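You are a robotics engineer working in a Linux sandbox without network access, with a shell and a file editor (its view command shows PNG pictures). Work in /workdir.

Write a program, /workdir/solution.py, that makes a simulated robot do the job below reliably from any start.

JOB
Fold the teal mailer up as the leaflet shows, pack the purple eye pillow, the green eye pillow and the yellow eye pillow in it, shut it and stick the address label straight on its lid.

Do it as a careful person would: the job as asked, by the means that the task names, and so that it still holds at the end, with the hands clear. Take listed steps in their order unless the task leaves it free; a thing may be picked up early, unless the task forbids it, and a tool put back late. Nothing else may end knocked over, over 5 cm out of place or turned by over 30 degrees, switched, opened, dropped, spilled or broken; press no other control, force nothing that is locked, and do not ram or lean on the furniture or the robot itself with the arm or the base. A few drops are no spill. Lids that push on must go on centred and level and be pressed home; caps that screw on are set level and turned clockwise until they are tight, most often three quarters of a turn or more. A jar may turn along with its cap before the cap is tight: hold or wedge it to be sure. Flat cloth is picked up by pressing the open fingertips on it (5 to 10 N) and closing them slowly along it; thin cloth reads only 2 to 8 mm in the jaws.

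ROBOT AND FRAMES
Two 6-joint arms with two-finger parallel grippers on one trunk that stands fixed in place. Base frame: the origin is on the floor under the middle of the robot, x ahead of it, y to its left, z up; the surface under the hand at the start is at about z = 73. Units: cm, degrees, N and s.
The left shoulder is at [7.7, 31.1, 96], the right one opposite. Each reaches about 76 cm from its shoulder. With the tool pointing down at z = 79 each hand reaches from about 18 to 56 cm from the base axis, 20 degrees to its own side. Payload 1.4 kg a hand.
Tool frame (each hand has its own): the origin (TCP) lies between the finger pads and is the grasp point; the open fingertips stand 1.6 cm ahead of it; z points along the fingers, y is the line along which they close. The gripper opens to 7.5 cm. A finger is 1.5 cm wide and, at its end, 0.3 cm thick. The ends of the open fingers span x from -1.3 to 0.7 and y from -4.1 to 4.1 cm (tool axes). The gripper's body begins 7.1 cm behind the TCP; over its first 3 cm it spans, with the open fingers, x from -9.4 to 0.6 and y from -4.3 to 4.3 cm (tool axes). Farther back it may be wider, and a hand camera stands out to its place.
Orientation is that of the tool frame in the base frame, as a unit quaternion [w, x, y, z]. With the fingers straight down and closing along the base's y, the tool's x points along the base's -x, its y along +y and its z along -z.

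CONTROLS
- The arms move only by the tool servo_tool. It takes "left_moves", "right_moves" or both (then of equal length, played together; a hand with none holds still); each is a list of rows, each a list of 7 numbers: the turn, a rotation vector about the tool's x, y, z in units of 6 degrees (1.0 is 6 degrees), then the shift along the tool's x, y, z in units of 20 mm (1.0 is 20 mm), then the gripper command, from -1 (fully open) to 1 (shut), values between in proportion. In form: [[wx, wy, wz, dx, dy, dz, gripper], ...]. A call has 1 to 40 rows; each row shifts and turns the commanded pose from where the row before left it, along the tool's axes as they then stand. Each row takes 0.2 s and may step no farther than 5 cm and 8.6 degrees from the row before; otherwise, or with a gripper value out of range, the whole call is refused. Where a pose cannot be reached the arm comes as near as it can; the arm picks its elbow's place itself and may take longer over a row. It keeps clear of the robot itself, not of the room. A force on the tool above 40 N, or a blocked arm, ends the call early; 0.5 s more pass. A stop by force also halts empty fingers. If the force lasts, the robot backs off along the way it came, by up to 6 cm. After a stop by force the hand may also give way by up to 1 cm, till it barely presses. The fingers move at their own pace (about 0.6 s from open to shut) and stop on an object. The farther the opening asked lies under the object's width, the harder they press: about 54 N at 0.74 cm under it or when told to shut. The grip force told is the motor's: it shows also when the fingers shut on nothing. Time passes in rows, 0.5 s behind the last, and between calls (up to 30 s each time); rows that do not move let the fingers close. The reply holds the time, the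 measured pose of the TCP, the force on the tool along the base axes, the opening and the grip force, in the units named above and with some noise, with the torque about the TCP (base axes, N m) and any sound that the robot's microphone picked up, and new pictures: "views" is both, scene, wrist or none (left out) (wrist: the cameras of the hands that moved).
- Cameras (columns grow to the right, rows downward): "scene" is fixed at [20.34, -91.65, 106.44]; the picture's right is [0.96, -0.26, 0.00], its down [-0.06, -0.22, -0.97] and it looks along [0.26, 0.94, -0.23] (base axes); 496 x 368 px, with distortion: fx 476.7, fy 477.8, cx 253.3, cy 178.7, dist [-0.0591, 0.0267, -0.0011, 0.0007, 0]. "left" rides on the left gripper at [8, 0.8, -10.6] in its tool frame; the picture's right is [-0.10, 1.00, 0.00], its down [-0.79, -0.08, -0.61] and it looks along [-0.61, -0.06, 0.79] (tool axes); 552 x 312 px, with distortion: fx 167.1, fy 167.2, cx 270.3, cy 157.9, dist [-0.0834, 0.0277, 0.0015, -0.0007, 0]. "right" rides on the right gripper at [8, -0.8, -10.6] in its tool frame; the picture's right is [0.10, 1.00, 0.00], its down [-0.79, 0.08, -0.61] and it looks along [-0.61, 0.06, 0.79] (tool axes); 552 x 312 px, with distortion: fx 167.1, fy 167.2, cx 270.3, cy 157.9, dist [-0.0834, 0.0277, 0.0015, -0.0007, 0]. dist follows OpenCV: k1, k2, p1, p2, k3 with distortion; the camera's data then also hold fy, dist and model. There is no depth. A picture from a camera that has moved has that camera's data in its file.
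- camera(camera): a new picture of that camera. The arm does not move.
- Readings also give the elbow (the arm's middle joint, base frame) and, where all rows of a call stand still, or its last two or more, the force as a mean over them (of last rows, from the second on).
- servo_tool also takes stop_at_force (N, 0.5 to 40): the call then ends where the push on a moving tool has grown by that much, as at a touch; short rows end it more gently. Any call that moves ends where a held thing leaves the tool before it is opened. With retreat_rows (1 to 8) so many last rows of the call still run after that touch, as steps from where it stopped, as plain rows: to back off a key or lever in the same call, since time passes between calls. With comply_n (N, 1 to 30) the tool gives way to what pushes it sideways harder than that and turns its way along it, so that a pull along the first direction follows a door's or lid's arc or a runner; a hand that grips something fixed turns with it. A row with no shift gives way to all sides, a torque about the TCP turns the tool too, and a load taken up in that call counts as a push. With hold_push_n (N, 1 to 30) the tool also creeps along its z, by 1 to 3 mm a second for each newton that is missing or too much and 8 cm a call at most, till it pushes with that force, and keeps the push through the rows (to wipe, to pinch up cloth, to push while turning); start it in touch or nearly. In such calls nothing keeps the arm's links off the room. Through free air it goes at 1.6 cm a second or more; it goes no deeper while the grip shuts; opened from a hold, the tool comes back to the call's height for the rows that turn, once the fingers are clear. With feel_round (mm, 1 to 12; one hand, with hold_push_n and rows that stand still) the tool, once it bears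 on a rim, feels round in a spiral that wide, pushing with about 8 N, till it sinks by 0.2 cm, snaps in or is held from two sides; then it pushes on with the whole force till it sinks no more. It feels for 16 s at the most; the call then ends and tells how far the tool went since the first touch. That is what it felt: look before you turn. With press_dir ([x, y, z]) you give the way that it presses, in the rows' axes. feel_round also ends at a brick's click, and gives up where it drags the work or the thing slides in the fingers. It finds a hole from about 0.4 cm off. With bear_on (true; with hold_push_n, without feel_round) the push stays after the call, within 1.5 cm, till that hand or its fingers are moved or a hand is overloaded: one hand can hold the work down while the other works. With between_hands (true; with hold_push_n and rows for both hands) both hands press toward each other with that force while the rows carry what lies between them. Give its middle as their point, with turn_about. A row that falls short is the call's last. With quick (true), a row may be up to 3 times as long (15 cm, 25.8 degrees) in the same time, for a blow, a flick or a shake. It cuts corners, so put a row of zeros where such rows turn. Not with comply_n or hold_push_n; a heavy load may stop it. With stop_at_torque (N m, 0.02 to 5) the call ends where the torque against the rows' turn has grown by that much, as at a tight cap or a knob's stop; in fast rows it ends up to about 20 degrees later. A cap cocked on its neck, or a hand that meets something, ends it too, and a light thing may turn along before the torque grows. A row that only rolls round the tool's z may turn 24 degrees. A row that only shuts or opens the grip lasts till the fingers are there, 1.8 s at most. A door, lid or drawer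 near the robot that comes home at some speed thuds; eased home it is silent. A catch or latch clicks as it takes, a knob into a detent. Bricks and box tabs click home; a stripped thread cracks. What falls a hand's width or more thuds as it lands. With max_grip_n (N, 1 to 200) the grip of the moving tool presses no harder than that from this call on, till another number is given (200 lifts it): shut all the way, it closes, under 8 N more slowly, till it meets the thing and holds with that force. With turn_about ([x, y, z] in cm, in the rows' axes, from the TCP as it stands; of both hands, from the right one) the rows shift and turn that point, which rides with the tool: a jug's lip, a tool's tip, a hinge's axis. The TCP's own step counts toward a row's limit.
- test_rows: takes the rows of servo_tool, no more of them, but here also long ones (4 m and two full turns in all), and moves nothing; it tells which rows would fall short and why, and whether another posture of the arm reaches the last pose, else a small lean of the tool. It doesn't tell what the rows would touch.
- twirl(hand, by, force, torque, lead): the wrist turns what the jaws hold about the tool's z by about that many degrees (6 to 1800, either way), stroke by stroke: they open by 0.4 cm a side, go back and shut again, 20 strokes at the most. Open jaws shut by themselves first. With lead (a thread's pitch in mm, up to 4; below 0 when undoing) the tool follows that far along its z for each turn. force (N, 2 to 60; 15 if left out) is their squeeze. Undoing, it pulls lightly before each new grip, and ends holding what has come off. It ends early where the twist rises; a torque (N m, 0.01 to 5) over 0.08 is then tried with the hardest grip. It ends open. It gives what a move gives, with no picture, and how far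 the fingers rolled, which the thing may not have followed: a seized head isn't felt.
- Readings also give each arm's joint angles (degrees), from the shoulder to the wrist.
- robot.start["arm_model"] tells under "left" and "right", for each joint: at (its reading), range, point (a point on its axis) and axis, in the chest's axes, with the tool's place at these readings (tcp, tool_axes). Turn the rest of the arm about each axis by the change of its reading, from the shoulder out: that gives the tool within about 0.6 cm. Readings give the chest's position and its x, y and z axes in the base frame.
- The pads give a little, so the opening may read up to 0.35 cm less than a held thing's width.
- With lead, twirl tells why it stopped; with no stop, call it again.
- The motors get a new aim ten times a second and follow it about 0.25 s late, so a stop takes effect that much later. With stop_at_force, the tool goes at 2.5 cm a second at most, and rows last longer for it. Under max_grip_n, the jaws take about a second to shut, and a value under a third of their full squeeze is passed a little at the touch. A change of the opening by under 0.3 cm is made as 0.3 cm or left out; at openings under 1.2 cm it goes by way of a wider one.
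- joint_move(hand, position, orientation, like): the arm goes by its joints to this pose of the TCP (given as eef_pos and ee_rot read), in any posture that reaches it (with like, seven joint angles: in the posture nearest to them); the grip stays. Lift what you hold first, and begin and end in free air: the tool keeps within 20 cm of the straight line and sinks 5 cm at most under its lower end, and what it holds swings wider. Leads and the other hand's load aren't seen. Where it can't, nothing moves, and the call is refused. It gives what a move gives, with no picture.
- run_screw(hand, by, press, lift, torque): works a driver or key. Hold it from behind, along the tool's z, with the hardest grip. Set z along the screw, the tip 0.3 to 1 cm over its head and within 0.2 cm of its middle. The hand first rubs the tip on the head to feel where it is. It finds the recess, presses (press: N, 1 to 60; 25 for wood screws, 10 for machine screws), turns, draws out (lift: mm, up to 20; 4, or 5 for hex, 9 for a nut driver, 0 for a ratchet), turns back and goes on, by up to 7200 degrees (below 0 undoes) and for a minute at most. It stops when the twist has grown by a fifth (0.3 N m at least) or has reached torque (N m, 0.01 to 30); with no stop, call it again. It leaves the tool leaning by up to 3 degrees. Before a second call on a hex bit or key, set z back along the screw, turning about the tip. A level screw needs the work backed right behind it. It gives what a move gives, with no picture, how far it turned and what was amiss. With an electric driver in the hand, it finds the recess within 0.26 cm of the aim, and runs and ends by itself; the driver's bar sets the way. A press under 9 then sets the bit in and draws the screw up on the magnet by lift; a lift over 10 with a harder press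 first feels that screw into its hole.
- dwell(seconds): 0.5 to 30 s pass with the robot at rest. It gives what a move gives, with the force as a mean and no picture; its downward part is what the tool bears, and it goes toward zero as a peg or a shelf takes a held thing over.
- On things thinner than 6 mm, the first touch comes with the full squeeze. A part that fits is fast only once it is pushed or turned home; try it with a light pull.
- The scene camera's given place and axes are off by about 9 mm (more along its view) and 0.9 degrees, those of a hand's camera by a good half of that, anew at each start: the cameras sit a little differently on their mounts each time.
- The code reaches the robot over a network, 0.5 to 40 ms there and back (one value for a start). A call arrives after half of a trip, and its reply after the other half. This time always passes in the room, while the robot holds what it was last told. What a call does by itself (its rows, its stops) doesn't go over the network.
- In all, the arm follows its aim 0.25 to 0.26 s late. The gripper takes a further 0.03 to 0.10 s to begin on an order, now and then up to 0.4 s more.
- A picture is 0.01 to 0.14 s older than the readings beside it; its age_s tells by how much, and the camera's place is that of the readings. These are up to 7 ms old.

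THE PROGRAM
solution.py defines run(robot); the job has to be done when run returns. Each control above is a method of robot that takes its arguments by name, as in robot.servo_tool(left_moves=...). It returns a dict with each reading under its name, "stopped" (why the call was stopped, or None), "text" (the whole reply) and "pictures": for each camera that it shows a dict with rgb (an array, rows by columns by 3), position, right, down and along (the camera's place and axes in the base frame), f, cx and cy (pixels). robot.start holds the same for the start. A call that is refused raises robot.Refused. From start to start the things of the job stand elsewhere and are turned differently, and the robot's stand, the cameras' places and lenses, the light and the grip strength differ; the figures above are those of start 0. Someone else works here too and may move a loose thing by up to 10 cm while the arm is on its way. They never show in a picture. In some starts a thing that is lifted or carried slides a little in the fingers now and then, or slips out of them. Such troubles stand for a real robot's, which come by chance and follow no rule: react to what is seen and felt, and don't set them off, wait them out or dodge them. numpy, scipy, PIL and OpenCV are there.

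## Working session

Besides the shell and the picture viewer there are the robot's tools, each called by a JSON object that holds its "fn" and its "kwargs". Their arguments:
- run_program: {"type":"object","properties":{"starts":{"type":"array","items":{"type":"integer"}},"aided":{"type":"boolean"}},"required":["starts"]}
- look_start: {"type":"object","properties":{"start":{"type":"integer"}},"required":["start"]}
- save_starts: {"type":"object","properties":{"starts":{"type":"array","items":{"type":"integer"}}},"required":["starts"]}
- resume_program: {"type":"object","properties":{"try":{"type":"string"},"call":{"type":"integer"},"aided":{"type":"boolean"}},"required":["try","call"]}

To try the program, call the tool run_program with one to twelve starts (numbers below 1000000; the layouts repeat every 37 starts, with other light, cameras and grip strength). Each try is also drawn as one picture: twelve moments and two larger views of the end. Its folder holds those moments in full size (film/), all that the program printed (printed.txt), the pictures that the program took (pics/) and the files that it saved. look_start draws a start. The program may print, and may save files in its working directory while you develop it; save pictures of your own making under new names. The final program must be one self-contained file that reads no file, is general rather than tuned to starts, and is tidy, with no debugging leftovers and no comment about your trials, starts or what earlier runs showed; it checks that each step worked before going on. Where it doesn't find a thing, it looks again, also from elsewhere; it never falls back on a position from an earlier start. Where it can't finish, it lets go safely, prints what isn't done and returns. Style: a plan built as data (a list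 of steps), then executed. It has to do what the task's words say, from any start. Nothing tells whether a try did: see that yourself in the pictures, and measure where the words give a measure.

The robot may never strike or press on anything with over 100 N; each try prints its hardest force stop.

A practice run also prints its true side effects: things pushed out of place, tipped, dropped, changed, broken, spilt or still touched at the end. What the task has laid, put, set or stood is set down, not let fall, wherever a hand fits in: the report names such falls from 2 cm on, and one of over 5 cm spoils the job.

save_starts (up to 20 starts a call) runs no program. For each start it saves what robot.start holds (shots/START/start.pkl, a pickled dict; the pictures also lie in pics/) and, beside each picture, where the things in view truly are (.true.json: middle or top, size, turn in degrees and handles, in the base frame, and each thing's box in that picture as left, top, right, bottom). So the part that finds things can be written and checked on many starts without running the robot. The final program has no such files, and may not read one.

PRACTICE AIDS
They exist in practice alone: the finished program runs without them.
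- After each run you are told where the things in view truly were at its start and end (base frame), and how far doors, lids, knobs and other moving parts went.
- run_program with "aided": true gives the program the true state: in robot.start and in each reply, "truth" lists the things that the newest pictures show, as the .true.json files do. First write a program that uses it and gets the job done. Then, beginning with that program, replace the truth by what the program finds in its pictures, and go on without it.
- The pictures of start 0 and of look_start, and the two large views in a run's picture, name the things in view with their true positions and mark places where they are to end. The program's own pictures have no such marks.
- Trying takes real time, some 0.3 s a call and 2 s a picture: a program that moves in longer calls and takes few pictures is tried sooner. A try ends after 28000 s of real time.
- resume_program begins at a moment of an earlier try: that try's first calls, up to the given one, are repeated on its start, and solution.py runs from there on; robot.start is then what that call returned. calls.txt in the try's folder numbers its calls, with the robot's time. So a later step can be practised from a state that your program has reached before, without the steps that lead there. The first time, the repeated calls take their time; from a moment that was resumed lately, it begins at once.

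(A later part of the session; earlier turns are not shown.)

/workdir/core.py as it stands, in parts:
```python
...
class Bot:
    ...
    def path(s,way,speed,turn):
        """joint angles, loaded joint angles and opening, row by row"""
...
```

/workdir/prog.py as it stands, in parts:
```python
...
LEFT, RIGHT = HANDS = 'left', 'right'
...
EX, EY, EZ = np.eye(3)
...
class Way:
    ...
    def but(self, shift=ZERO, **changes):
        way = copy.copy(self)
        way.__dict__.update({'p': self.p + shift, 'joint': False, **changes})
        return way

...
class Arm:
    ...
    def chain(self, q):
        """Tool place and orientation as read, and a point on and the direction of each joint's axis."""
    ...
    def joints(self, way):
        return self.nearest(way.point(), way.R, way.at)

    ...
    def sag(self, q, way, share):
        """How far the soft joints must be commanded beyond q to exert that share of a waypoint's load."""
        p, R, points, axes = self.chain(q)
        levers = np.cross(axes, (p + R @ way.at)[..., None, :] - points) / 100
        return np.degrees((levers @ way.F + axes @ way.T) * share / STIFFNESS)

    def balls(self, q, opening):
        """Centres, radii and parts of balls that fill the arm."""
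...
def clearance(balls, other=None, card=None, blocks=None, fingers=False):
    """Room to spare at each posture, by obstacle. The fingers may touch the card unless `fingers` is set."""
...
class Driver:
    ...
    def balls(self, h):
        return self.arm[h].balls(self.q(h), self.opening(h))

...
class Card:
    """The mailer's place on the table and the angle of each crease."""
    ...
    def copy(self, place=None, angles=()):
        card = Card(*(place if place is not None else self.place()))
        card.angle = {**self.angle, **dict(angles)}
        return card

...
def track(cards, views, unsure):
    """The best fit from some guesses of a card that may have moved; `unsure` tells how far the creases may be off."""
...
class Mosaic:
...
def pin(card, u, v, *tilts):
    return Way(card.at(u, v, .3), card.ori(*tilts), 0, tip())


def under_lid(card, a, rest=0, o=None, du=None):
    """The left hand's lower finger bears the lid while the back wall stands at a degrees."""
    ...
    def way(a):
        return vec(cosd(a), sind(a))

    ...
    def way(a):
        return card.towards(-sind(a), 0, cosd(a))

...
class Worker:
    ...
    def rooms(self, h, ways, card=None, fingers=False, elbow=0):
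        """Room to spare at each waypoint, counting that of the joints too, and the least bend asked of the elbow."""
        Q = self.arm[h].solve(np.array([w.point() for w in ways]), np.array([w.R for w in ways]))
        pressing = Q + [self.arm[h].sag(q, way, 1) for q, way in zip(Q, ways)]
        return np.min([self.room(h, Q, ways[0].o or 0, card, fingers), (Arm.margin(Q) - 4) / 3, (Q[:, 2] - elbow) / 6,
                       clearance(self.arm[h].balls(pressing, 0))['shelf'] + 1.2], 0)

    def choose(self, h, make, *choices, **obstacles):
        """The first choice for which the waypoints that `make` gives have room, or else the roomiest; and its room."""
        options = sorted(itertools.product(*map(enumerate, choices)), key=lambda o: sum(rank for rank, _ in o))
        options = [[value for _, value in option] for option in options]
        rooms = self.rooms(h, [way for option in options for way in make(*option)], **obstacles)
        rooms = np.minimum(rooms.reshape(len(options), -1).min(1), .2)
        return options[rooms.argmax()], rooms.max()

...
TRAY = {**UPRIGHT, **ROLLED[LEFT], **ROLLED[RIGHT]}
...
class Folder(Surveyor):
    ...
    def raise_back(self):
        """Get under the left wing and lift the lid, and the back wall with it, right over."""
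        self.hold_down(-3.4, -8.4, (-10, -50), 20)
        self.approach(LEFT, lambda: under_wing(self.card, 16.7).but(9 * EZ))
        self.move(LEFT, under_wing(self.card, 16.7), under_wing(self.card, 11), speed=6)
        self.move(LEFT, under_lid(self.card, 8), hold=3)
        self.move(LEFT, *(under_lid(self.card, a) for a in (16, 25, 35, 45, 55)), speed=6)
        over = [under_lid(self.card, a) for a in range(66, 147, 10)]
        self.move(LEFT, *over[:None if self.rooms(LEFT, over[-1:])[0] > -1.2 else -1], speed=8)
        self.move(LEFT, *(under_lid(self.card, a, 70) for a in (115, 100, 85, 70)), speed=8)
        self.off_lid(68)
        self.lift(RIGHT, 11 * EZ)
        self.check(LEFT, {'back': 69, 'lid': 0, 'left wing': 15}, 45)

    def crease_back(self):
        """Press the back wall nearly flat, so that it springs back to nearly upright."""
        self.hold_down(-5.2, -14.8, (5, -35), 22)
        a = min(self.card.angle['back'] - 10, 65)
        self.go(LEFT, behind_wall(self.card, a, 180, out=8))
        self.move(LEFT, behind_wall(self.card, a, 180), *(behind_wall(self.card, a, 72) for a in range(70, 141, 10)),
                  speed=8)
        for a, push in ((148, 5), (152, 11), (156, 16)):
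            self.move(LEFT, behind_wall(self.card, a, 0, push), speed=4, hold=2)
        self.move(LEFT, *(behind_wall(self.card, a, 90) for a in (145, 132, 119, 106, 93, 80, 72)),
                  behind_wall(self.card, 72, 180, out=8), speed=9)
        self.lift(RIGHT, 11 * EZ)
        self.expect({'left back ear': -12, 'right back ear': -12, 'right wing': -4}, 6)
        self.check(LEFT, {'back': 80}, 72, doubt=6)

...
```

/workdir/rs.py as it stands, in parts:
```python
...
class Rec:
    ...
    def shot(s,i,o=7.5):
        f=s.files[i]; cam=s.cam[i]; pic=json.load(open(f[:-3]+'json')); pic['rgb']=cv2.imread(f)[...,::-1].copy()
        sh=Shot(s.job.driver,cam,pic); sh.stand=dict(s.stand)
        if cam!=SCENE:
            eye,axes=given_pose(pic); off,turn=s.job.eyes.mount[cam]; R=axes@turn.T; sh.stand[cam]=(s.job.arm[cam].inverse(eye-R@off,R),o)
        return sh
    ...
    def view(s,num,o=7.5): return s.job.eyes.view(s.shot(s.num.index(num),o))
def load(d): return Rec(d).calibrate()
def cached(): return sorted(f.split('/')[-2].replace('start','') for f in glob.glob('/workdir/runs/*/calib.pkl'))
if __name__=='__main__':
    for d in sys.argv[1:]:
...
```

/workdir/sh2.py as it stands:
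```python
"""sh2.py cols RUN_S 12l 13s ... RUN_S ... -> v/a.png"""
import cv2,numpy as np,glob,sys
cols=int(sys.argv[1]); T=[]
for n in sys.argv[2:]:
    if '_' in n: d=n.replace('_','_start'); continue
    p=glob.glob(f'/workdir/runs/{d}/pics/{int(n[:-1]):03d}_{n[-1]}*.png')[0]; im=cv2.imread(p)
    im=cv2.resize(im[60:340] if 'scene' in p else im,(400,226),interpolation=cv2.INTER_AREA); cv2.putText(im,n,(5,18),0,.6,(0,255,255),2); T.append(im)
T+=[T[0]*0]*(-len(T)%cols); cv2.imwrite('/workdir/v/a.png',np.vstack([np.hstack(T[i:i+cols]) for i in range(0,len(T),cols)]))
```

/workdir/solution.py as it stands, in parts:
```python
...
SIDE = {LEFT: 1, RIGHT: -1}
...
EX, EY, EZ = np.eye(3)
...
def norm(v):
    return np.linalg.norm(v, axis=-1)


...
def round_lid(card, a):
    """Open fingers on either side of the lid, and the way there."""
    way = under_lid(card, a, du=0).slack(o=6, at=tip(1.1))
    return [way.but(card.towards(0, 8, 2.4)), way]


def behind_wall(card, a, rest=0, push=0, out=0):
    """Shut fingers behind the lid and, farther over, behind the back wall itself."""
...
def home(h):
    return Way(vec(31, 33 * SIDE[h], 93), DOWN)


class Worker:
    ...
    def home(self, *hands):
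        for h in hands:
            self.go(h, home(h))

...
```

```bash
cd /workdir && ls runs/143_start267/pics | grep png | sed 's/.png//' | tr '\n' ' ' | cut -c300-; python3 sh2.py 4 143_239 143l 144s 146r 147s 150l 151s 161l 162s 171r 172s 175l 176s && cp v/a.png v/b.png; python3 - <<'E'
import sys; sys.path.insert(0,'/workdir')
from rs import *
r=load('143_239')
print(r.card.place())
for nums in ((143,144),(146,147),(150,151),(161,162),(167,168,169),(171,172),(175,176),(186,187),(189,190),(200,201)):
    views=[r.view(n,0 if r.cam[r.num.index(n)]=='right' else 6) for n in nums]
    best=None
    for place in ((31,-8,8),(27,-4,0),(23,2,-8)):
      for b in (0,30,55,80):
        f=track([Card(*place).copy(angles={'back':b,'left wing':12})],views,{'back':12,'lid':5,'left wing':8})
        if best is None or f.matched*f.share>best.matched*best.share: best=f
    print(nums,best.matched,round(best.share,2),best.card.place().round(1),{k:round(best.card.angle[k]) for k in('back','lid','left wing')},flush=True)
E
```

```text
right 095_scene 099_left 100_right 101_scene 103_left 104_scene 113_left 114_scene 116_left 117_scene 130_left 131_scene 133_right 134_scene 137_left 138_scene 153_left 154_right 155_scene 158_left 159_right 160_scene 163_left 164_right 165_scene 168_left 169_right 170_scene 173_left 174_right 175_scene 178_left 179_right 180_scene 183_left 184_right 185_scene 188_left 189_right 190_scene 193_left 194_right 195_scene 
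[ 29.90478191 -15.81424878   1.1405808 ]
(143, 144) 193 0.89 [31.1 -4.1  0.5] {'back': 0, 'lid': 0, 'left wing': 13}
(146, 147) 235 0.87 [31.1 -4.2  0.5] {'back': 0, 'lid': 1, 'left wing': -37}
(150, 151) 209 0.92 [31.1 -4.1  0.6] {'back': 0, 'lid': 0, 'left wing': 12}
(161, 162) 145 0.9 [30.3 -4.1  4.4] {'back': 43, 'lid': 1, 'left wing': 20}
(167, 168, 169) 321 0.93 [30.4 -4.1  4.2] {'back': 43, 'lid': 3, 'left wing': 23}
(171, 172) 183 0.9 [30.3 -4.1  4.3] {'back': 43, 'lid': -6, 'left wing': 13}
(175, 176) 143 0.79 [30.3 -4.1  4.5] {'back': 44, 'lid': 2, 'left wing': 20}
(186, 187) 203 0.79 [23.2 -0.2  9.6] {'back': 73, 'lid': 8, 'left wing': 20}
(189, 190) 167 0.81 [23.2 -0.6  9.2] {'back': 75, 'lid': 6, 'left wing': 21}
(200, 201) 132 0.67 [21.2  1.6  5.3] {'back': 80, 'lid': 4, 'left wing': 5}
```

View /workdir/v/b.png

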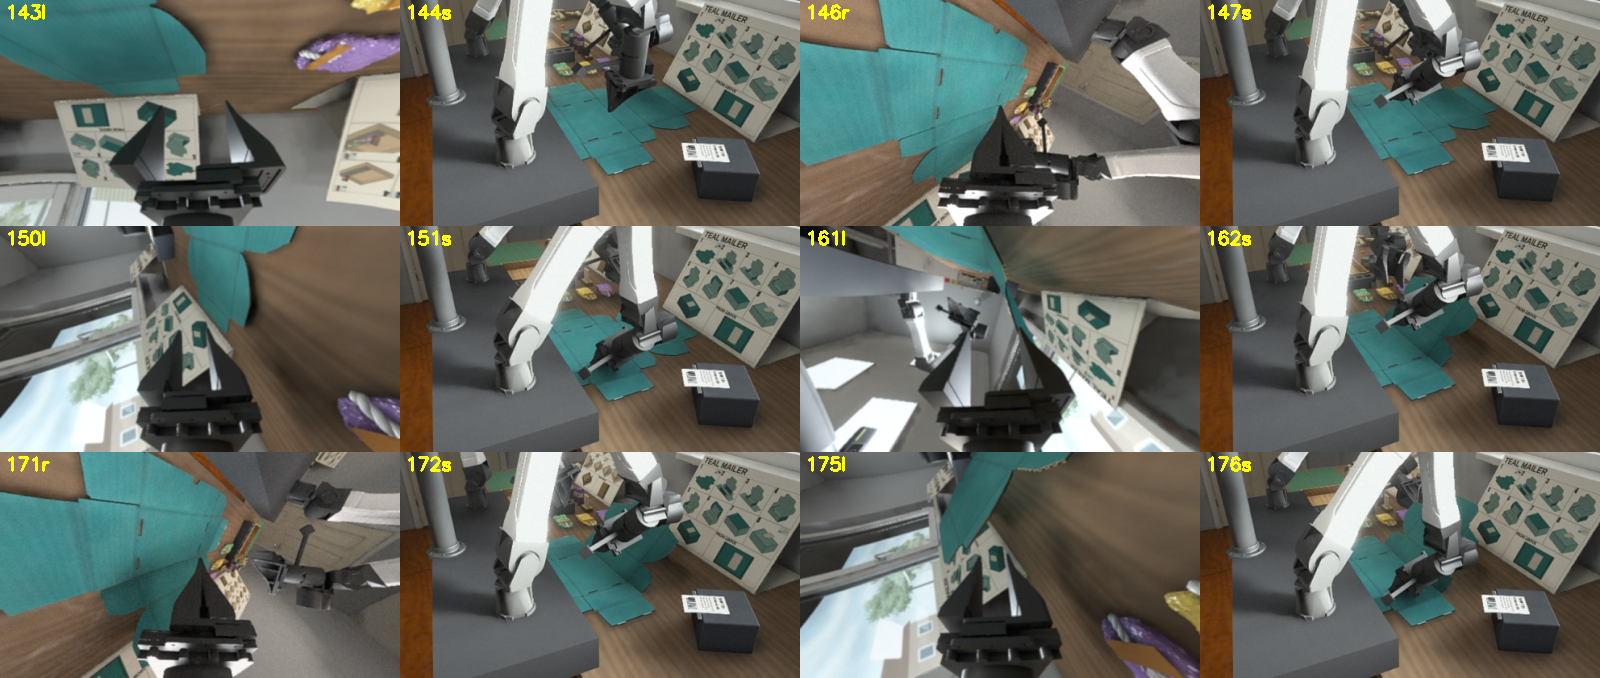

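```bash
cd /workdir && grep -h -B2 -A1 "out of reach" runs/138_start201/log.txt runs/134_start32/log.txt | cut -c1-220 | head -20; cat t32.py | head -40; python3 - <<'E'
import sys; sys.path.insert(0,'/workdir')
from rs import *
r=load('143_267')
print(r.card.place())
for nums in ((130,131),(133,134),(137,138),(153,154,155),(158,159,160),(163,164,165)):
    views=[r.view(n,0 if r.cam[r.num.index(n)]=='right' else 6) for n in nums]
    best=None
    for place in ((32,0,8),(29,6,22)):
      for b in (0,30,55):
        f=track([Card(*place).copy(angles={'back':b,'left wing':12})],views,{'back':12,'lid':5,'left wing':8})
        if nums[0]>150: print('   ',place,b,f.matched,round(f.share,2),f.card.place().round(1),round(f.card.angle['back']))
        if best is None or f.matched*f.share>best.matched*best.share: best=f
    print(nums,best.matched,round(best.share,2),best.card.place().round(1),{k:round(best.card.angle[k]) for k in('back','lid','left wing')},flush=True)
E
sed -n '/^def track/,/^def /p' src/4_sight.py
```

```text
[107] t=186 3.1 raise_back
   look#38 r  273/4 [31.6 -4.  -2.6] err [ 0.  -0.2  0.4]  Lw=13 
    !! right hand out of reach, approached as far as the arm can: row 3 (row 3: the arm would meet the robot's body; short by 1.8 cm and 
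  TROUBLE a pose is out of reach []
   note#40 trouble [31.5 -3.7 -3. ] 0 Lw=13
--
   note#154 trouble [46.9  1.7 14. ] 0 front=89 back=91 lid=91 tuck=89 Lw=103 Ro=90 Rt=84 Ri=95 Rw=94
  RECOVER
    !! left hand out of reach, approached as far as the arm can: row 13 (row 13: the arm would meet the other arm; short by 1.6 cm and 2.
  TROUBLE a pose is out of reach []
    MOVED address label [48.3, 0.4, 80.5] [47.9, 0.4, 79.6]
   note#157 trouble [46.8  1.7 14. ] 0 front=89 back=91 lid=91 tuck=89 Lt=87 Ro=90 Rt=84 Ri=95 Rw=94
  RECOVER
    !! right hand out of reach, approached as far as the arm can: row 1 (row 1: the arm would meet the other arm; short by 1.8 cm and 1.0
  TROUBLE a pose is out of reach []
   note#160 trouble None None front=89 lid=91 tuck=89 Lt=87 Ro=90 Rt=84 Ri=95
  RECOVER
  TROUBLE a pose is out of reach []
   note#163 trouble [46.8  1.7 14. ] 0 front=89 lid=91 tuck=89 Lt=87 Ro=90 Rt=84 Ri=95
from rs import *
np.set_printoptions(precision=1,suppress=True)
for name,nums in (('140_265',(104,108,130,156,175)),):
    r=load(name); j=r.job; print(name,r.agree,r.card.place(),j.arm[LEFT].errors.round(1))
    card=Card(37,-2,0)
    for n in nums:
        if n==104: vs=[r.view(104,0),r.view(105,0),r.view(106)]
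        else: vs=[r.view(n,6.6),r.view(n+1)]
        f=track([card],vs,{'left wing':6}); card=f.card
        q=r.shot(r.num.index(n)).stand[LEFT][0]
        print(n,'q',q,'card',card.place(),card.angle['left wing'].round(),f.matched,f.missed,f.errors[0])
        for tilt in (-35,-45):
            w=flat_pinch(card,19.6,9.7,5.34,card.ori(tilt),6.64); arm=j.arm[LEFT]
            for a in (0,14,38):
                x=rolled(card,w,a).but(F=-14*EZ); qq=arm.joints(x); sg=arm.sag(qq,x,1); p0,R0=arm.chain(qq)[:2]; p1,R1=arm.chain(qq+sg)[:2]
                print('    ',tilt,a,qq,sg,p1-p0,np.degrees(norm(to_rotvec(R0.T@R1))).round(1))
[31.85556713  3.55109382  5.969211  ]
(130, 131) 226 0.97 [31.3  7.8  9.1] {'back': 1, 'lid': -1, 'left wing': 16}
(133, 134) 274 0.95 [31.4  7.7  9. ] {'back': 0, 'lid': 1, 'left wing': 16}
(137, 138) 222 0.91 [31.3  8.   9. ] {'back': 1, 'lid': -1, 'left wing': 15}
    (32, 0, 8) 0 270 0.82 [29.7  5.7 22.4] 55
    (32, 0, 8) 30 271 0.82 [29.7  5.7 22.4] 54
    (32, 0, 8) 55 270 0.81 [29.7  5.7 22.4] 55
    (29, 6, 22) 0 269 0.81 [29.7  5.7 22.4] 54
    (29, 6, 22) 30 269 0.81 [29.7  5.7 22.4] 54
    (29, 6, 22) 55 269 0.81 [29.7  5.7 22.4] 55
(153, 154, 155) 271 0.82 [29.7  5.7 22.4] {'back': 54, 'lid': 1, 'left wing': 22}
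    (32, 0, 8) 0 284 0.88 [29.6  5.7 22.3] 54
    (32, 0, 8) 30 286 0.89 [29.6  5.7 22.3] 54
    (32, 0, 8) 55 286 0.89 [29.6  5.7 22.3] 54
    (29, 6, 22) 0 286 0.89 [29.6  5.7 22.3] 54
    (29, 6, 22) 30 285 0.89 [29.6  5.7 22.3] 54
    (29, 6, 22) 55 285 0.88 [29.6  5.7 22.3] 54
(158, 159, 160) 286 0.89 [29.6  5.7 22.3] {'back': 54, 'lid': 0, 'left wing': 22}
    (32, 0, 8) 0 365 0.89 [29.7  5.5 22.1] 53
    (32, 0, 8) 30 365 0.89 [29.7  5.5 22.1] 53
    (32, 0, 8) 55 365 0.89 [29.7  5.5 22.1] 53
    (29, 6, 22) 0 357 0.92 [29.6  5.7 22.3] 54
    (29, 6, 22) 30 357 0.92 [29.6  5.7 22.3] 54
    (29, 6, 22) 55 357 0.92 [29.6  5.7 22.3] 54
(163, 164, 165) 357 0.92 [29.6  5.7 22.3] {'back': 54, 'lid': 1, 'left wing': 22}
def track(cards, views, unsure):
    """The best fit from some guesses of a card that may have moved; `unsure` tells how far the creases may be off."""
    card = cards[0]
    cover, spread = Cover(views, card.at(4, 0, 4), 42), card_spread(.6, 2.5, unsure, .7)

    def rebent(guess, more=0):
        for name in NAMES:
            doubt = unsure.get(name, -more) + more
            if doubt > 7:
                low, high = np.clip(guess.angle[name] + vec(-8, 5) * doubt, -20, 178)
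                guess = guess.copy(angles={name: cover.best_angle(guess, name, low, high)})
        return guess

    def quality(fit):
        return fit.matched - .7 * fit.missed + .6 * fit.inner + cover.score(fit.card) / 15

    fits = [Fit(guess, views, spread) for guess in (*cards, rebent(card))]
    best = max(fits, key=lambda fit: quality(fit) + 12 * (fit is fits[0]))
    if best.share < .8:
        starts = [card.copy(card.place() + (x, y, 0)) for x in (0, -6, 6) for y in (0, -6, 6)]
        moved = cover.best_place(max(starts, key=cover.score), 2)
        wide = card_spread(1, 4, {name: doubt + 3 for name, doubt in unsure.items()}, 1)
        guesses = card, moved, rebent(card, 6), rebent(moved, 6)
        other = max((Fit(guess, views, wide) for guess in guesses), key=quality)
        best = other if quality(other) > quality(best) + 10 else best
    return best


def find_flat(views):
```

```bash
cd /workdir && ls runs/143_start240/pics | grep png | sed 's/.png//' | tail -42 | tr '\n' ' '; tail -130 runs/143_start240/calls.txt | awk '{printf "%s %s %s; ", $1,$2,substr($4,1,3)}'
```

```text
463_scene 465_right 466_scene 471_right 472_scene 474_right 475_scene 493_left 494_right 495_scene 498_right 499_scene 508_right 509_scene 511_right 512_scene 517_right 518_scene 520_right 521_scene 535_left 536_right 537_scene 540_right 541_scene 553_right 554_scene 556_right 557_scene 562_right 563_scene 565_right 566_scene 580_left 581_right 582_scene 585_right 586_scene 598_right 599_scene 601_right 602_scene 452 737.0 dwe; 453 737.8 joi; 454 738.5 joi; 455 739.3 ser; 456 740.6 ser; 457 742.2 ser; 458 742.9 ser; 459 744.0 ser; 460 744.8 joi; 461 745.5 joi; 462 746.5 ser; 463 749.9 ser; 464 752.8 ser; 465 752.9 cam; 466 752.9 cam; 467 753.0 cam; 468 757.2 ser; 469 760.6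 ser; 470 760.6 cam; 471 760.7 cam; 472 761.6 ser; 473 762.6 ser; 474 763.3 ser; 475 764.1 ser; 476 764.8 ser; 477 766.8 ser; 478 768.5 ser; 479 770.1 ser; 480 770.1 cam; 481 770.2 cam; 482 772.2 ser; 483 772.2 cam; 484 772.3 cam; 485 774.3 ser; 486 775.1 joi; 487 775.8 joi; 488 776.6 ser; 489 776.6 cam; 490 776.7 cam; 491 778.2 ser; 492 778.2 cam; 493 778.3 cam; 494 779.8 ser; 495 782.0 ser; 496 783.8 ser; 497 785.4 dwe; 498 786.1 joi; 499 787.1 joi; 500 787.9 ser; 501 789.2 ser; 502 790.8 ser; 503 791.5 ser; 504 793.1 ser; 505 796.4 ser; 506 799.5 ser; 507 799.6 cam; 508 799.6 cam; 509 799.7 cam; 510 804.5 ser; 511 807.9 ser; 512 808.0 cam; 513 808.0 cam; 514 809.0 ser; 515 809.9 ser; 516 810.6 ser; 517 811.4 ser; 518 812.1 ser; 519 812.9 ser; 520 813.6 ser; 521 814.4 ser; 522 816.4 ser; 523 818.1 ser; 524 819.7 ser; 525 819.7 cam; 526 819.8 cam; 527 821.7 ser; 528 821.8 cam; 529 821.8 cam; 530 823.8 ser; 531 824.5 joi; 532 825.3 joi; 533 826.2 ser; 534 826.2 cam; 535 826.3 cam; 536 828.1 ser; 537 828.1 cam; 538 828.1 cam; 539 829.7 ser; 540 831.8 ser; 541 833.9 ser; 542 835.4 dwe; 543 836.2 joi; 544 837.2 joi; 545 838.0 ser; 546 839.3 ser; 547 840.9 ser; 548 841.6 ser; 549 843.1 ser; 550 846.3 ser; 551 849.5 ser; 552 849.5 cam; 553 849.6 cam; 554 849.6 cam; 555 854.6 ser; 556 858.0 ser; 557 858.1 cam; 558 858.1 cam; 559 859.1 ser; 560 860.0 ser; 561 860.8 ser; 562 861.6 ser; 563 862.4 ser; 564 864.4 ser; 565 867.1 ser; 566 867.9 joi; 567 868.7 joi; 568 869.4 ser; 569 871.5 ser; 570 871.5 cam; 571 871.6 cam; 572 873.6 ser; 573 873.6 cam; 574 873.6 cam; 575 874.6 ser; 576 875.9 ser; 577 877.5 ser; 578 878.2 ser; 579 879.8 ser; 580 883.1 ser; 581 886.9 ser; 
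```

```bash
cd /workdir && ls runs/143_start240/pics | grep png | sed 's/.png//' | tail -62 | head -22 | tr '\n' ' '; tail -175 runs/143_start240/calls.txt | head -48 | awk '{printf "%s %s %s; ", $1,$2,substr($4,1,3)}'; python3 sh2.py 4 143_240 463s 465r 466s 471r 472s 474r 475s 493l 494r 495s 498r 499s 511r 512s 520r 521s
```

```text
389_left 392_right 393_scene 400_left 401_scene 408_left 409_scene 411_left 412_scene 419_left 420_scene 428_right 429_scene 436_right 437_scene 447_left 448_scene 451_right 452_scene 462_right 463_scene 465_right 407 677.4 ser; 408 677.4 cam; 409 677.4 cam; 410 681.4 ser; 411 682.9 ser; 412 683.7 ser; 413 684.6 ser; 414 687.0 ser; 415 691.7 ser; 416 693.9 ser; 417 694.9 ser; 418 697.2 ser; 419 697.2 cam; 420 697.3 cam; 421 703.9 ser; 422 708.3 ser; 423 708.4 cam; 424 708.4 cam; 425 709.5 ser; 426 710.5 ser; 427 711.2 ser; 428 712.0 ser; 429 712.7 ser; 430 713.5 ser; 431 716.1 ser; 432 717.9 ser; 433 719.5 ser; 434 719.5 cam; 435 719.5 cam; 436 721.5 ser; 437 721.6 cam; 438 721.6 cam; 439 723.7 ser; 440 724.5 joi; 441 725.2 joi; 442 726.2 ser; 443 726.2 cam; 444 726.3 cam; 445 728.0 ser; 446 728.0 cam; 447 728.0 cam; 448 729.5 ser; 449 731.7 ser; 450 733.0 ser; 451 735.5 ser; 452 737.0 dwe; 453 737.8 joi; 454 738.5 joi; 
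```

View /workdir/v/a.png

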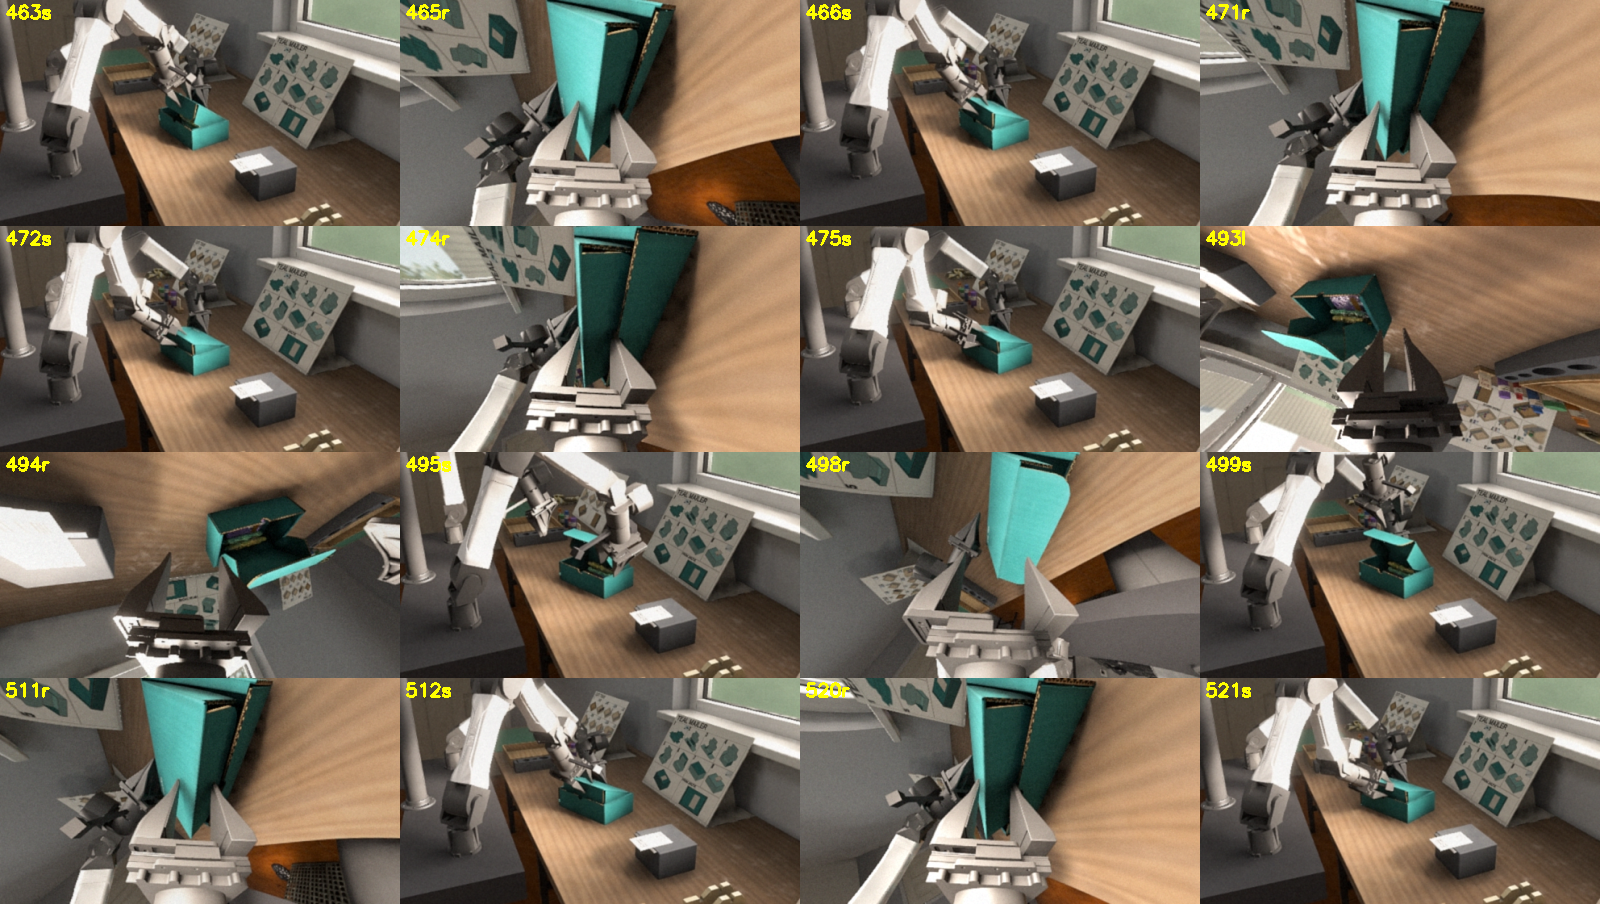

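```bash
cd /workdir && python3 - <<'E'
import cv2,numpy as np
d='runs/143_start240/pics/'
T=[cv2.resize(cv2.imread(d+n+'.png')[0:260,130:430],None,fx=1.7,fy=1.7) for n in('471_right','474_right','565_right')]
S=[cv2.resize(cv2.imread(d+n+'.png')[130:260,150:300],None,fx=3.4,fy=3.4,interpolation=cv2.INTER_CUBIC) for n in('472_scene','475_scene','566_scene')]
cv2.imwrite('v/a.png',np.vstack([np.hstack(T),np.hstack(S)]))
E
python3 - <<'E'
import sys; sys.path.insert(0,'/workdir')
from rs import *
np.set_printoptions(precision=1,suppress=True)
r=load('143_240')
print(r.card.place())
base={**TRAY,'left wing':95,'right wing':95}
card=Card(43.5,0,0).copy(angles={**base,'lid':28,'tuck':51})
for nums,a,t in (((447,448),28,51),((451,452),28,51),((462,463),53,114),((465,466),62,114),((471,472),68,114),((474,475),75,114),((493,494,495),30,60),((508,509),53,114),((520,521),75,114),((535,536,537),30,60),((565,566),75,114)):
    views=[r.view(n,5) for n in nums]
    f=track([card.copy(angles={'lid':a,'tuck':t})],views,{'back':3,'front':3,'lid':8,'tuck':8,'left wing':5,'right wing':5}); card=f.card
    q=r.shot(r.num.index(nums[0])).stand[r.cam[r.num.index(nums[0])]][0]
    print(nums,f.matched,round(f.share,2),card.place(),{k:round(card.angle[k]) for k in('back','front','lid','tuck','left wing','right wing')},q,flush=True)
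E
```

```text
[40.3 -0.6  0.7]
(447, 448) 337 0.96 [46.2  2.3 11. ] {'back': 89, 'front': 89, 'lid': 27, 'tuck': 52, 'left wing': 94, 'right wing': 95} [ -7.4  26.8 129.5 -10.4  13.1 -84.6]
(451, 452) 277 0.98 [46.2  2.3 11.4] {'back': 91, 'front': 91, 'lid': 26, 'tuck': 52, 'left wing': 94, 'right wing': 95} [ 43.7  39.5  51.3  63.1  92.8 -60. ]
(462, 463) 228 0.88 [46.3  2.3 11.6] {'back': 93, 'front': 89, 'lid': 51, 'tuck': 114, 'left wing': 96, 'right wing': 95} [ 46.8  32.3  93.2  25.9  96.8 -57.9]
(465, 466) 260 0.85 [46.3  2.3 11.5] {'back': 90, 'front': 90, 'lid': 67, 'tuck': 111, 'left wing': 96, 'right wing': 95} [ 50.6  29.  110.9   2.  104.7 -58.2]
(471, 472) 222 0.81 [46.6  2.5 11.6] {'back': 90, 'front': 90, 'lid': 64, 'tuck': 108, 'left wing': 96, 'right wing': 95} [ 54.4  31.8 123.  -23.5 114.7 -61. ]
(474, 475) 213 0.79 [47.5  3.2 15. ] {'back': 89, 'front': 92, 'lid': 72, 'tuck': 112, 'left wing': 95, 'right wing': 95} [ 56.1  38.7 127.7 -48.  121.9 -65.8]
(493, 494, 495) 594 0.91 [47.8  3.6 22.9] {'back': 90, 'front': 90, 'lid': 35, 'tuck': 59, 'left wing': 101, 'right wing': 96} [ 10.2  -5.2 135.4  21.3  79.3  31.5]
(508, 509) 240 0.92 [47.9  3.7 24.4] {'back': 94, 'front': 89, 'lid': 49, 'tuck': 115, 'left wing': 102, 'right wing': 96} [ 43.8  33.8  90.6  26.2  89.7 -71.1]
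(520, 521) 203 0.83 [48.5  4.3 26.5] {'back': 91, 'front': 90, 'lid': 72, 'tuck': 113, 'left wing': 103, 'right wing': 96} [ 49.   35.5 129.3 -46.2 102.8 -74.3]
(535, 536, 537) 595 0.93 [50.2  4.9 26.4] {'back': 90, 'front': 89, 'lid': 35, 'tuck': 60, 'left wing': 103, 'right wing': 95} [ 17.9 -10.3 140.7  19.6  88.3  48.8]
(565, 566) 212 0.85 [51.3  5.8 30.2] {'back': 89, 'front': 89, 'lid': 71, 'tuck': 111, 'left wing': 103, 'right wing': 96} [ 46.4  39.3 124.1 -47.1  97.9 -79.2]
```

View /workdir/v/a.png

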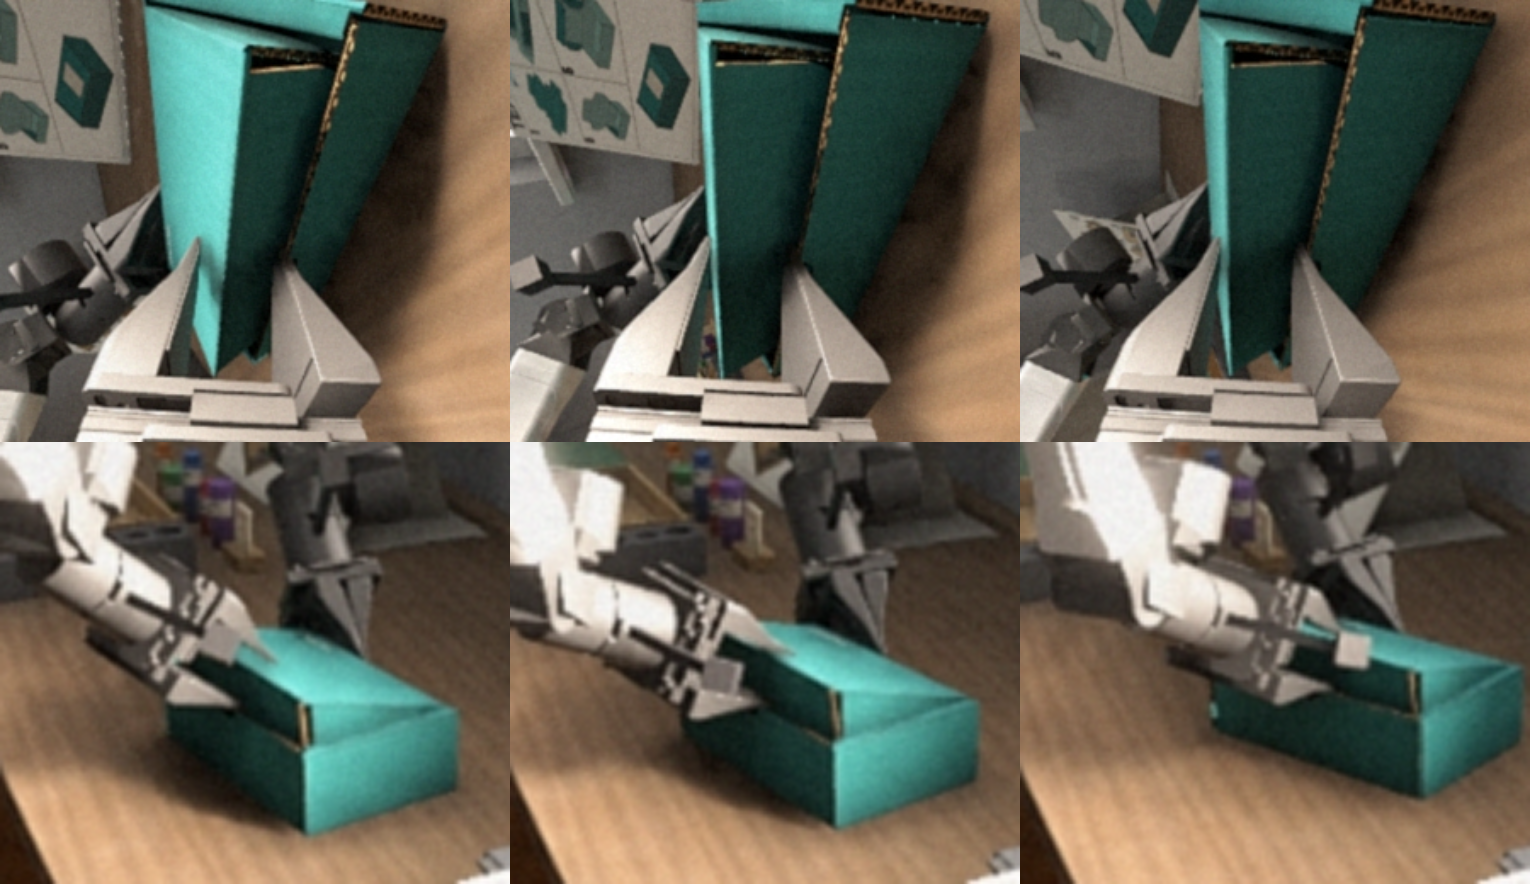

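```bash
cd /workdir && grep -rhoE ".{0,60}out of reach.{0,330}" runs/0*/printed.txt runs/0*/log.txt runs/*/log.txt 2>/dev/null | awk '{print length($0) "\t" $0}' | sort -rn | cut -f2- | head -4; grep -rn "test_rows" --include=*.py --include=*.txt -l . 2>/dev/null | head -5; sed -n 74,92p runs/143_start244/calls.txt | awk '{printf "%s %s %s; ", $1,$2,substr($4,1,3)}'; echo; cat > t40.py <<'E'
from rs import *
np.set_printoptions(precision=1,suppress=True,linewidth=200)
def parts(j,h,way):
    arm=j.arm[h]; q=arm.joints(way); qp=q+arm.sag(q,way,1); B=arm.balls(qp,0); C,r,part=B
    d=np.hypot(np.maximum(C[:,0]-16.5,0),np.maximum(C[:,2]-83.4,0))-r
    return f"q{q} lead{arm.chain(qp)[0]-arm.chain(q)[0]} shelf "+' '.join(f'{n}:{d[part==k].min():.1f}' for k,n in enumerate('fing palm mot cam joint'.split()))+f' sh {clearance(B)["shoulder"]:.1f}'
if __name__=='__main__':
  for name,place in (('143_267',(31.3,8,9)),('143_239',(31.1,-4.1,.5)),('143_279',None)):
    r=load(name); j=r.job; card=Card(*place) if place else Card(32,0,0); j.card=card; j.edge=15
    print(name)
    ways=[pin(card,-3.4,-8.4,-10,-50,roll) for roll in (0,5,10,15,20)]
    w=j.choose(RIGHT,lambda way:[way.but(F=-20*EZ)],ways); w0=w[0][0].but(F=-20*EZ); print(' pin',ways.index(w[0][0]),w[1],parts(j,RIGHT,w0))
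    j.driver.aim[RIGHT]=j.arm[RIGHT].joints(w0); j.way[RIGHT]=w0
    qr=j.driver.aim[RIGHT]+j.arm[RIGHT].sag(j.driver.aim[RIGHT],w0,1)
    for a in (86,106,126,136,146):
        w=under_lid(card,a); q=j.arm[LEFT].joints(w); qp=q+j.arm[LEFT].sag(q,w,1)
        print('  ',a,j.rooms(LEFT,[w]),parts(j,LEFT,w),'arm',clearance(j.arm[LEFT].balls(qp,2.5),j.arm[RIGHT].balls(qr,0))['arm'].round(1),'F',w.F)
E
python3 t40.py
```

```text
   !! None ['right hand out of reach, approached as far as the arm can: row 13 (row 13: joint 6 at its end (1 is at the shoulder); short by 0.3 cm and 3.0 degrees)']
   !! None ['right hand out of reach, approached as far as the arm can: row 13 (row 13: joint 6 at its end (1 is at the shoulder); short by 0.3 cm and 3.0 degrees)']
   !! None ['left hand out of reach, approached as far as the arm can: row 29 (row 29: joint 4 at its end (1 is at the shoulder); short by 1.7 cm and 0.0 degrees)']
   !! None ['left hand out of reach, approached as far as the arm can: row 29 (row 29: joint 4 at its end (1 is at the shoulder); short by 1.7 cm and 0.0 degrees)']
./runs/019_start30/calls.txt
./runs/019_start30/solution.py
./runs/082_start27/calls.txt
./runs/082_start27/solution.py
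./runs/120_start0/calls.txt
74 129.3 ser; 75 130.4 ser; 76 133.3 ser; 77 135.6 ser; 78 137.0 ser; 79 137.0 cam; 80 137.1 cam; 81 138.3 ser; 82 140.3 ser; 83 141.8 dwe; 84 142.6 joi; 85 143.4 joi; 86 144.2 ser; 87 145.5 ser; 88 147.1 ser; 89 147.8 ser; 90 149.2 ser; 91 150.7 ser; 92 152.9 ser; 
143_267
 pin 2 0.2 q[ 29.1  43.3 128.  -15.7  43.7  26.9] lead[-2.1 -4.9 -6.1] shelf fing:9.9 palm:9.9 mot:12.7 cam:1.3 joint:11.6 sh 8.5
   86 [1.1] q[ -8.3  21.9 160.2 -50.   21.4 -37.1] lead[-1.1 -0.5 -0.2] shelf fing:13.4 palm:10.2 mot:10.7 cam:11.2 joint:9.7 sh 8.5 arm 20.3 F [-2.1 -0.3  0.2]
   106 [1.6] q[ -9.   14.8 160.7 -26.1  18.7 -63.8] lead[-1.4 -0.4 -0.4] shelf fing:10.5 palm:7.4 mot:9.3 cam:10.2 joint:11.1 sh 6.4 arm 20.8 F [-2.4 -0.4 -0.7]
   126 [1.7] q[ -8.9  13.4 163.9 -15.5  19.2 -88.9] lead[-1.5 -0.2 -0.7] shelf fing:7.3 palm:4.5 mot:6.4 cam:8.1 joint:10.5 sh 3.7 arm 21.3 F [-2.2 -0.3 -1.6]
   136 [1.] q[ -8.6  16.  167.9 -20.8  20.3 -99.3] lead[-1.5 -0.1 -0.8] shelf fing:5.1 palm:2.5 mot:4.3 cam:6.9 joint:8.4 sh 1.9 arm 21.3 F [-1.9 -0.3 -2. ]
   146 [-0.7] q[  -8.6   23.   170.6  -28.9   21.2 -110.1] lead[-1.4  0.1 -0.9] shelf fing:2.9 palm:0.4 mot:2.3 cam:6.1 joint:6.4 sh 0.6 arm 21.3 F [-1.7 -0.3 -2.5]
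143_239
 pin 4 0.2 q[  8.5  40.3 132.6   6.3  37.5  -5.6] lead[ 0.2 -3.7 -4.9] shelf fing:10.9 palm:10.2 mot:13.4 cam:2.6 joint:14.4 sh 4.1
   86 [1.1] q[ 20.4  31.8 148.3 -64.9  41.1 -19.5] lead[-1.3 -0.2 -0.5] shelf fing:15.3 palm:12.4 mot:13.9 cam:14.4 joint:10.3 sh 12.5 arm 17.5 F [-2.2 -0.   0.2]
   106 [1.6] q[ 21.3  27.1 152.2 -57.1  37.3 -35.4] lead[-1.7 -0.  -0.9] shelf fing:12.4 palm:9.7 mot:12.0 cam:13.3 joint:10.0 sh 10.5 arm 18.5 F [-2.4 -0.  -0.7]
   126 [1.7] q[ 23.7  26.1 157.6 -56.6  37.2 -52.4] lead[-1.9  0.3 -1.2] shelf fing:8.9 palm:6.5 mot:8.6 cam:10.8 joint:8.6 sh 7.7 arm 19.1 F [-2.2 -0.  -1.6]
   136 [1.6] q[ 25.7  29.2 161.2 -63.   39.1 -61.2] lead[-1.9  0.4 -1.3] shelf fing:6.4 palm:4.2 mot:6.5 cam:9.6 joint:7.0 sh 5.9 arm 19.6 F [-2. -0. -2.]
   146 [0.9] q[ 27.3  35.4 163.5 -71.1  40.6 -70.2] lead[-1.8  0.6 -1.5] shelf fing:4.4 palm:1.6 mot:4.6 cam:8.8 joint:5.2 sh 4.6 arm 20.1 F [-1.7 -0.  -2.5]
143_279
 pin 4 0.2 q[ 15.6  39.2 134.1  -7.6  37.9  11. ] lead[-1.  -3.9 -5.3] shelf fing:10.1 palm:10.0 mot:13.0 cam:1.9 joint:13.0 sh 3.7
   86 [1.1] q[ 10.1  28.2 149.2 -58.7  28.3 -28.6] lead[-1.2 -0.3 -0.3] shelf fing:16.4 palm:13.5 mot:14.9 cam:15.5 joint:11.6 sh 13.3 arm 18.1 F [-2.2 -0.   0.2]
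   106 [1.6] q[ 10.2  22.7 152.1 -45.3  24.6 -48.5] lead[-1.6 -0.2 -0.6] shelf fing:13.5 palm:10.8 mot:13.1 cam:14.4 joint:11.8 sh 11.4 arm 18.8 F [-2.4 -0.  -0.7]
   126 [1.7] q[ 11.4  20.6 157.  -40.2  24.2 -68.9] lead[-1.7  0.1 -0.9] shelf fing:10.0 palm:7.6 mot:9.7 cam:11.9 joint:10.6 sh 8.5 arm 19.4 F [-2.2 -0.  -1.6]
   136 [1.6] q[ 12.5  22.7 161.  -45.5  25.6 -78.4] lead[-1.6  0.2 -1.1] shelf fing:7.5 palm:5.3 mot:7.5 cam:10.7 joint:9.0 sh 6.7 arm 19.7 F [-2. -0. -2.]
   146 [1.2] q[ 13.4  28.  163.8 -52.9  26.6 -88.1] lead[-1.5  0.3 -1.2] shelf fing:5.5 palm:2.7 mot:5.7 cam:9.9 joint:7.3 sh 5.3 arm 20.1 F [-1.7 -0.  -2.5]
```

```bash
cd /workdir && cat > t41.py <<'E'
from t40 import *
r=load('143_244'); j=r.job; j.edge=15
print(r.card.place(), [ (n,c[0]) for n,c in zip(r.num,r.cam) if n>62][:14])
def make(card, h, u, v, tilt): return pin(card, u, SIDE[h] * v, tilt, SIDE[h] * 10)
for place in (r.card.place(),):
    j.card=Card(*place); there=Card(32,-8,8)
    def stroke(h, *place):
        start, end = (make(card, h, *place) for card in (j.card, there))
        force = 12 * ((end.p - start.p) / max(norm(end.p - start.p), 2) * .55 - EZ)
        return [start.but(2 * EZ), start, start.but(F=-12 * EZ), start.but(F=force), end.but(F=force), end.but(F=-6 * EZ), end, end.but(9 * EZ)]
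    def stops(h, *place): return [way.but(x * EX) for way in stroke(h, *place)[3:5] for x in (0, 2.5)]
    for h in HANDS: j.driver.aim[h]=j.arm[h].joints(home(h))
    Q={}
    for h in HANDS:
        c,room=j.choose(h, lambda *place: stops(h, *place), (0, -4, 4, 9), (14, 8), (-15, -30, 0, 12)); print(h,c,room)
        Q[h]=[]
        for w in stroke(h,*c)[1:6]:
            print('   ',parts(j,h,w)); q=j.arm[h].joints(w); Q[h].append(q+j.arm[h].sag(q,w,1))
    for a,b in zip(Q[LEFT],Q[RIGHT]): print(' arm',clearance(j.arm[LEFT].balls(a,0),j.arm[RIGHT].balls(b,0))['arm'].round(1),a,b)
r=load('143_239'); j=r.job; j.card=card=Card(30.3,-4.1,4.3); j.edge=15
for h in HANDS: j.driver.aim[h]=j.arm[h].joints(home(h))
for a in (20,25,30,35,45,59): print(a,j.rooms(LEFT,[behind_wall(card,a,180,out=8),behind_wall(card,a,180)]),j.rooms(LEFT,round_lid(card,a)))
print(j.rooms(LEFT,round_lid(card,12)),j.rooms(LEFT,round_lid(card,16)))
E
python3 t41.py; grep -h -A3 -B3 "test_rows" runs/082_start27/solution.py runs/019_start30/solution.py | cut -c1-200 | head -30; grep -rh -i "would\|reach" runs/082_start27/printed.txt runs/019_start30/printed.txt runs/120_start0/printed.txt runs/120_start0/log.txt 2>/dev/null | cut -c1-420 | head -12
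```

```text
[ 29.1 -11.4  17. ] [(65, 'l'), (78, 'l'), (95, 'r'), (96, 's'), (112, 'l'), (113, 'r'), (114, 's'), (117, 'r'), (118, 's'), (133, 'l'), (134, 'r'), (135, 's'), (138, 'r'), (139, 's')]
left [0, 14, 12] 0.2
    q[ 40.8  36.1 119.4  21.9  75.1  60.6] lead[0. 0. 0.] shelf fing:7.6 palm:8.0 mot:11.6 cam:2.5 joint:16.3 sh 18.0
    q[ 40.8  36.1 119.4  21.9  75.1  60.6] lead[-0.3  2.3 -2.3] shelf fing:7.4 palm:7.6 mot:10.9 cam:0.1 joint:14.9 sh 16.5
    q[ 40.8  36.1 119.4  21.9  75.1  60.6] lead[ 2.3  3.4 -2.8] shelf fing:10.0 palm:9.3 mot:12.3 cam:0.9 joint:15.6 sh 16.9
    q[ 31.4  41.5 108.7  32.4  75.2  41.6] lead[ 3.2  2.8 -2.8] shelf fing:16.1 palm:15.9 mot:18.5 cam:6.8 joint:20.8 sh 15.5
    q[ 31.4  41.5 108.7  32.4  75.2  41.6] lead[ 0.   0.8 -1.2] shelf fing:12.8 palm:13.9 mot:16.9 cam:5.7 joint:20.6 sh 15.5
right [0, 14, -15] 0.2
    q[  3.4  25.2 136.    8.1  73.8 -10. ] lead[0. 0. 0.] shelf fing:13.9 palm:12.7 mot:15.3 cam:4.4 joint:18.3 sh 4.7
    q[  3.4  25.2 136.    8.1  73.8 -10. ] lead[-1.9 -1.  -1.4] shelf fing:12.4 palm:11.3 mot:13.9 cam:3.0 joint:17.2 sh 3.3
    q[  3.4  25.2 136.    8.1  73.8 -10. ] lead[-0.4  1.5 -0.7] shelf fing:13.6 palm:12.4 mot:14.9 cam:4.2 joint:17.6 sh 4.5
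    q[  9.2  25.6 135.5   5.3  77.4   4.7] lead[-0.5  1.5 -0.7] shelf fing:14.2 palm:13.2 mot:15.2 cam:4.1 joint:17.4 sh 4.4
    q[  9.2  25.6 135.5   5.3  77.4   4.7] lead[-1.1 -0.6 -0.8] shelf fing:13.7 palm:12.8 mot:14.8 cam:3.5 joint:17.6 sh 3.8
 arm 19.8 [ 40.8  36.1 119.4  21.9  75.1  60.6] [  3.4  25.2 136.    8.1  73.8 -10. ]
 arm 21.1 [ 40.8  38.7 120.7  21.2  80.7  60.1] [  3.4  27.3 137.2   8.6  76.8 -10.7]
 arm 20.0 [ 39.2  38.5 120.3  19.4  86.9  59.7] [  4.5  27.  136.6   5.7  70.5  -9.4]
 arm 20.4 [ 29.8  43.8 109.1  26.3  86.1  40.4] [ 10.4  27.5 135.9   2.8  74.3   5.4]
 arm 20.4 [ 31.4  42.9 109.3  30.9  77.7  41.3] [  9.2  26.8 136.1   6.   78.9   4.4]
20 [-2.2 -2.2] [4.  1.6]
25 [-1.4 -1.4] [3.3 0.9]
30 [-0.6 -0.6] [3.3 0.9]
35 [0.1 0.1] [3.2 0.8]
45 [1.5 1.5] [3.1 0.7]
59 [3.1 3.1] [3.  0.6]
[3.6 1.2] [4.  1.6]
    def test(poses):
        rows=[]; p,R=p0,R0
        for a,B in poses: rows.append(np.r_[np.degrees(to_rotvec(R.T@B))/6,(a-p)@R/2,-1].tolist()); p,R=a,B
        return r.test_rows(right_moves=rows)['text']
    first=True
    for tilt,lean,roll in ((-45,0,0),(-28,0,0),(-15,0,0),(0,0,0),(-28,40,0),(-15,45,0),(-15,-40,0),(-20,0,30)):
        R=Card(0,0,0).ori(tilt,lean,roll); out=[]
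--
def run(robot):
    b=Bot(robot); h='right'; b.sync(h)
    b.state('before',hands=[]); c,M=mailer(b.truth); U,V,Z=M.T; P=lambda u,v,z=0:c+M@A(u,v,z)
    r=robot.test_rows(right_moves=[[0,0,0,0,2,0,0],[0,0,0,0,2,0,0],[0,0,0,0,2,0,0],[0,0,0,0,4,0,0],[0,0,0,0,-10,0,0],[0,0,0,-30,0,0,0],[0,0,0,30,0,0,0]]); log(r)
    R0=frame(-Z,x=-V); T=tip()
    b.move(right=W(P(-15,-7,6),rot(V,-15)@R0,0,T))
    RL=rot(U,-20)@frame(-Z,x=-U); w=W(P(3,7,0),RL,0,T)
    if 'out of reach' in r['text']: raise RuntimeError('fell short')
```

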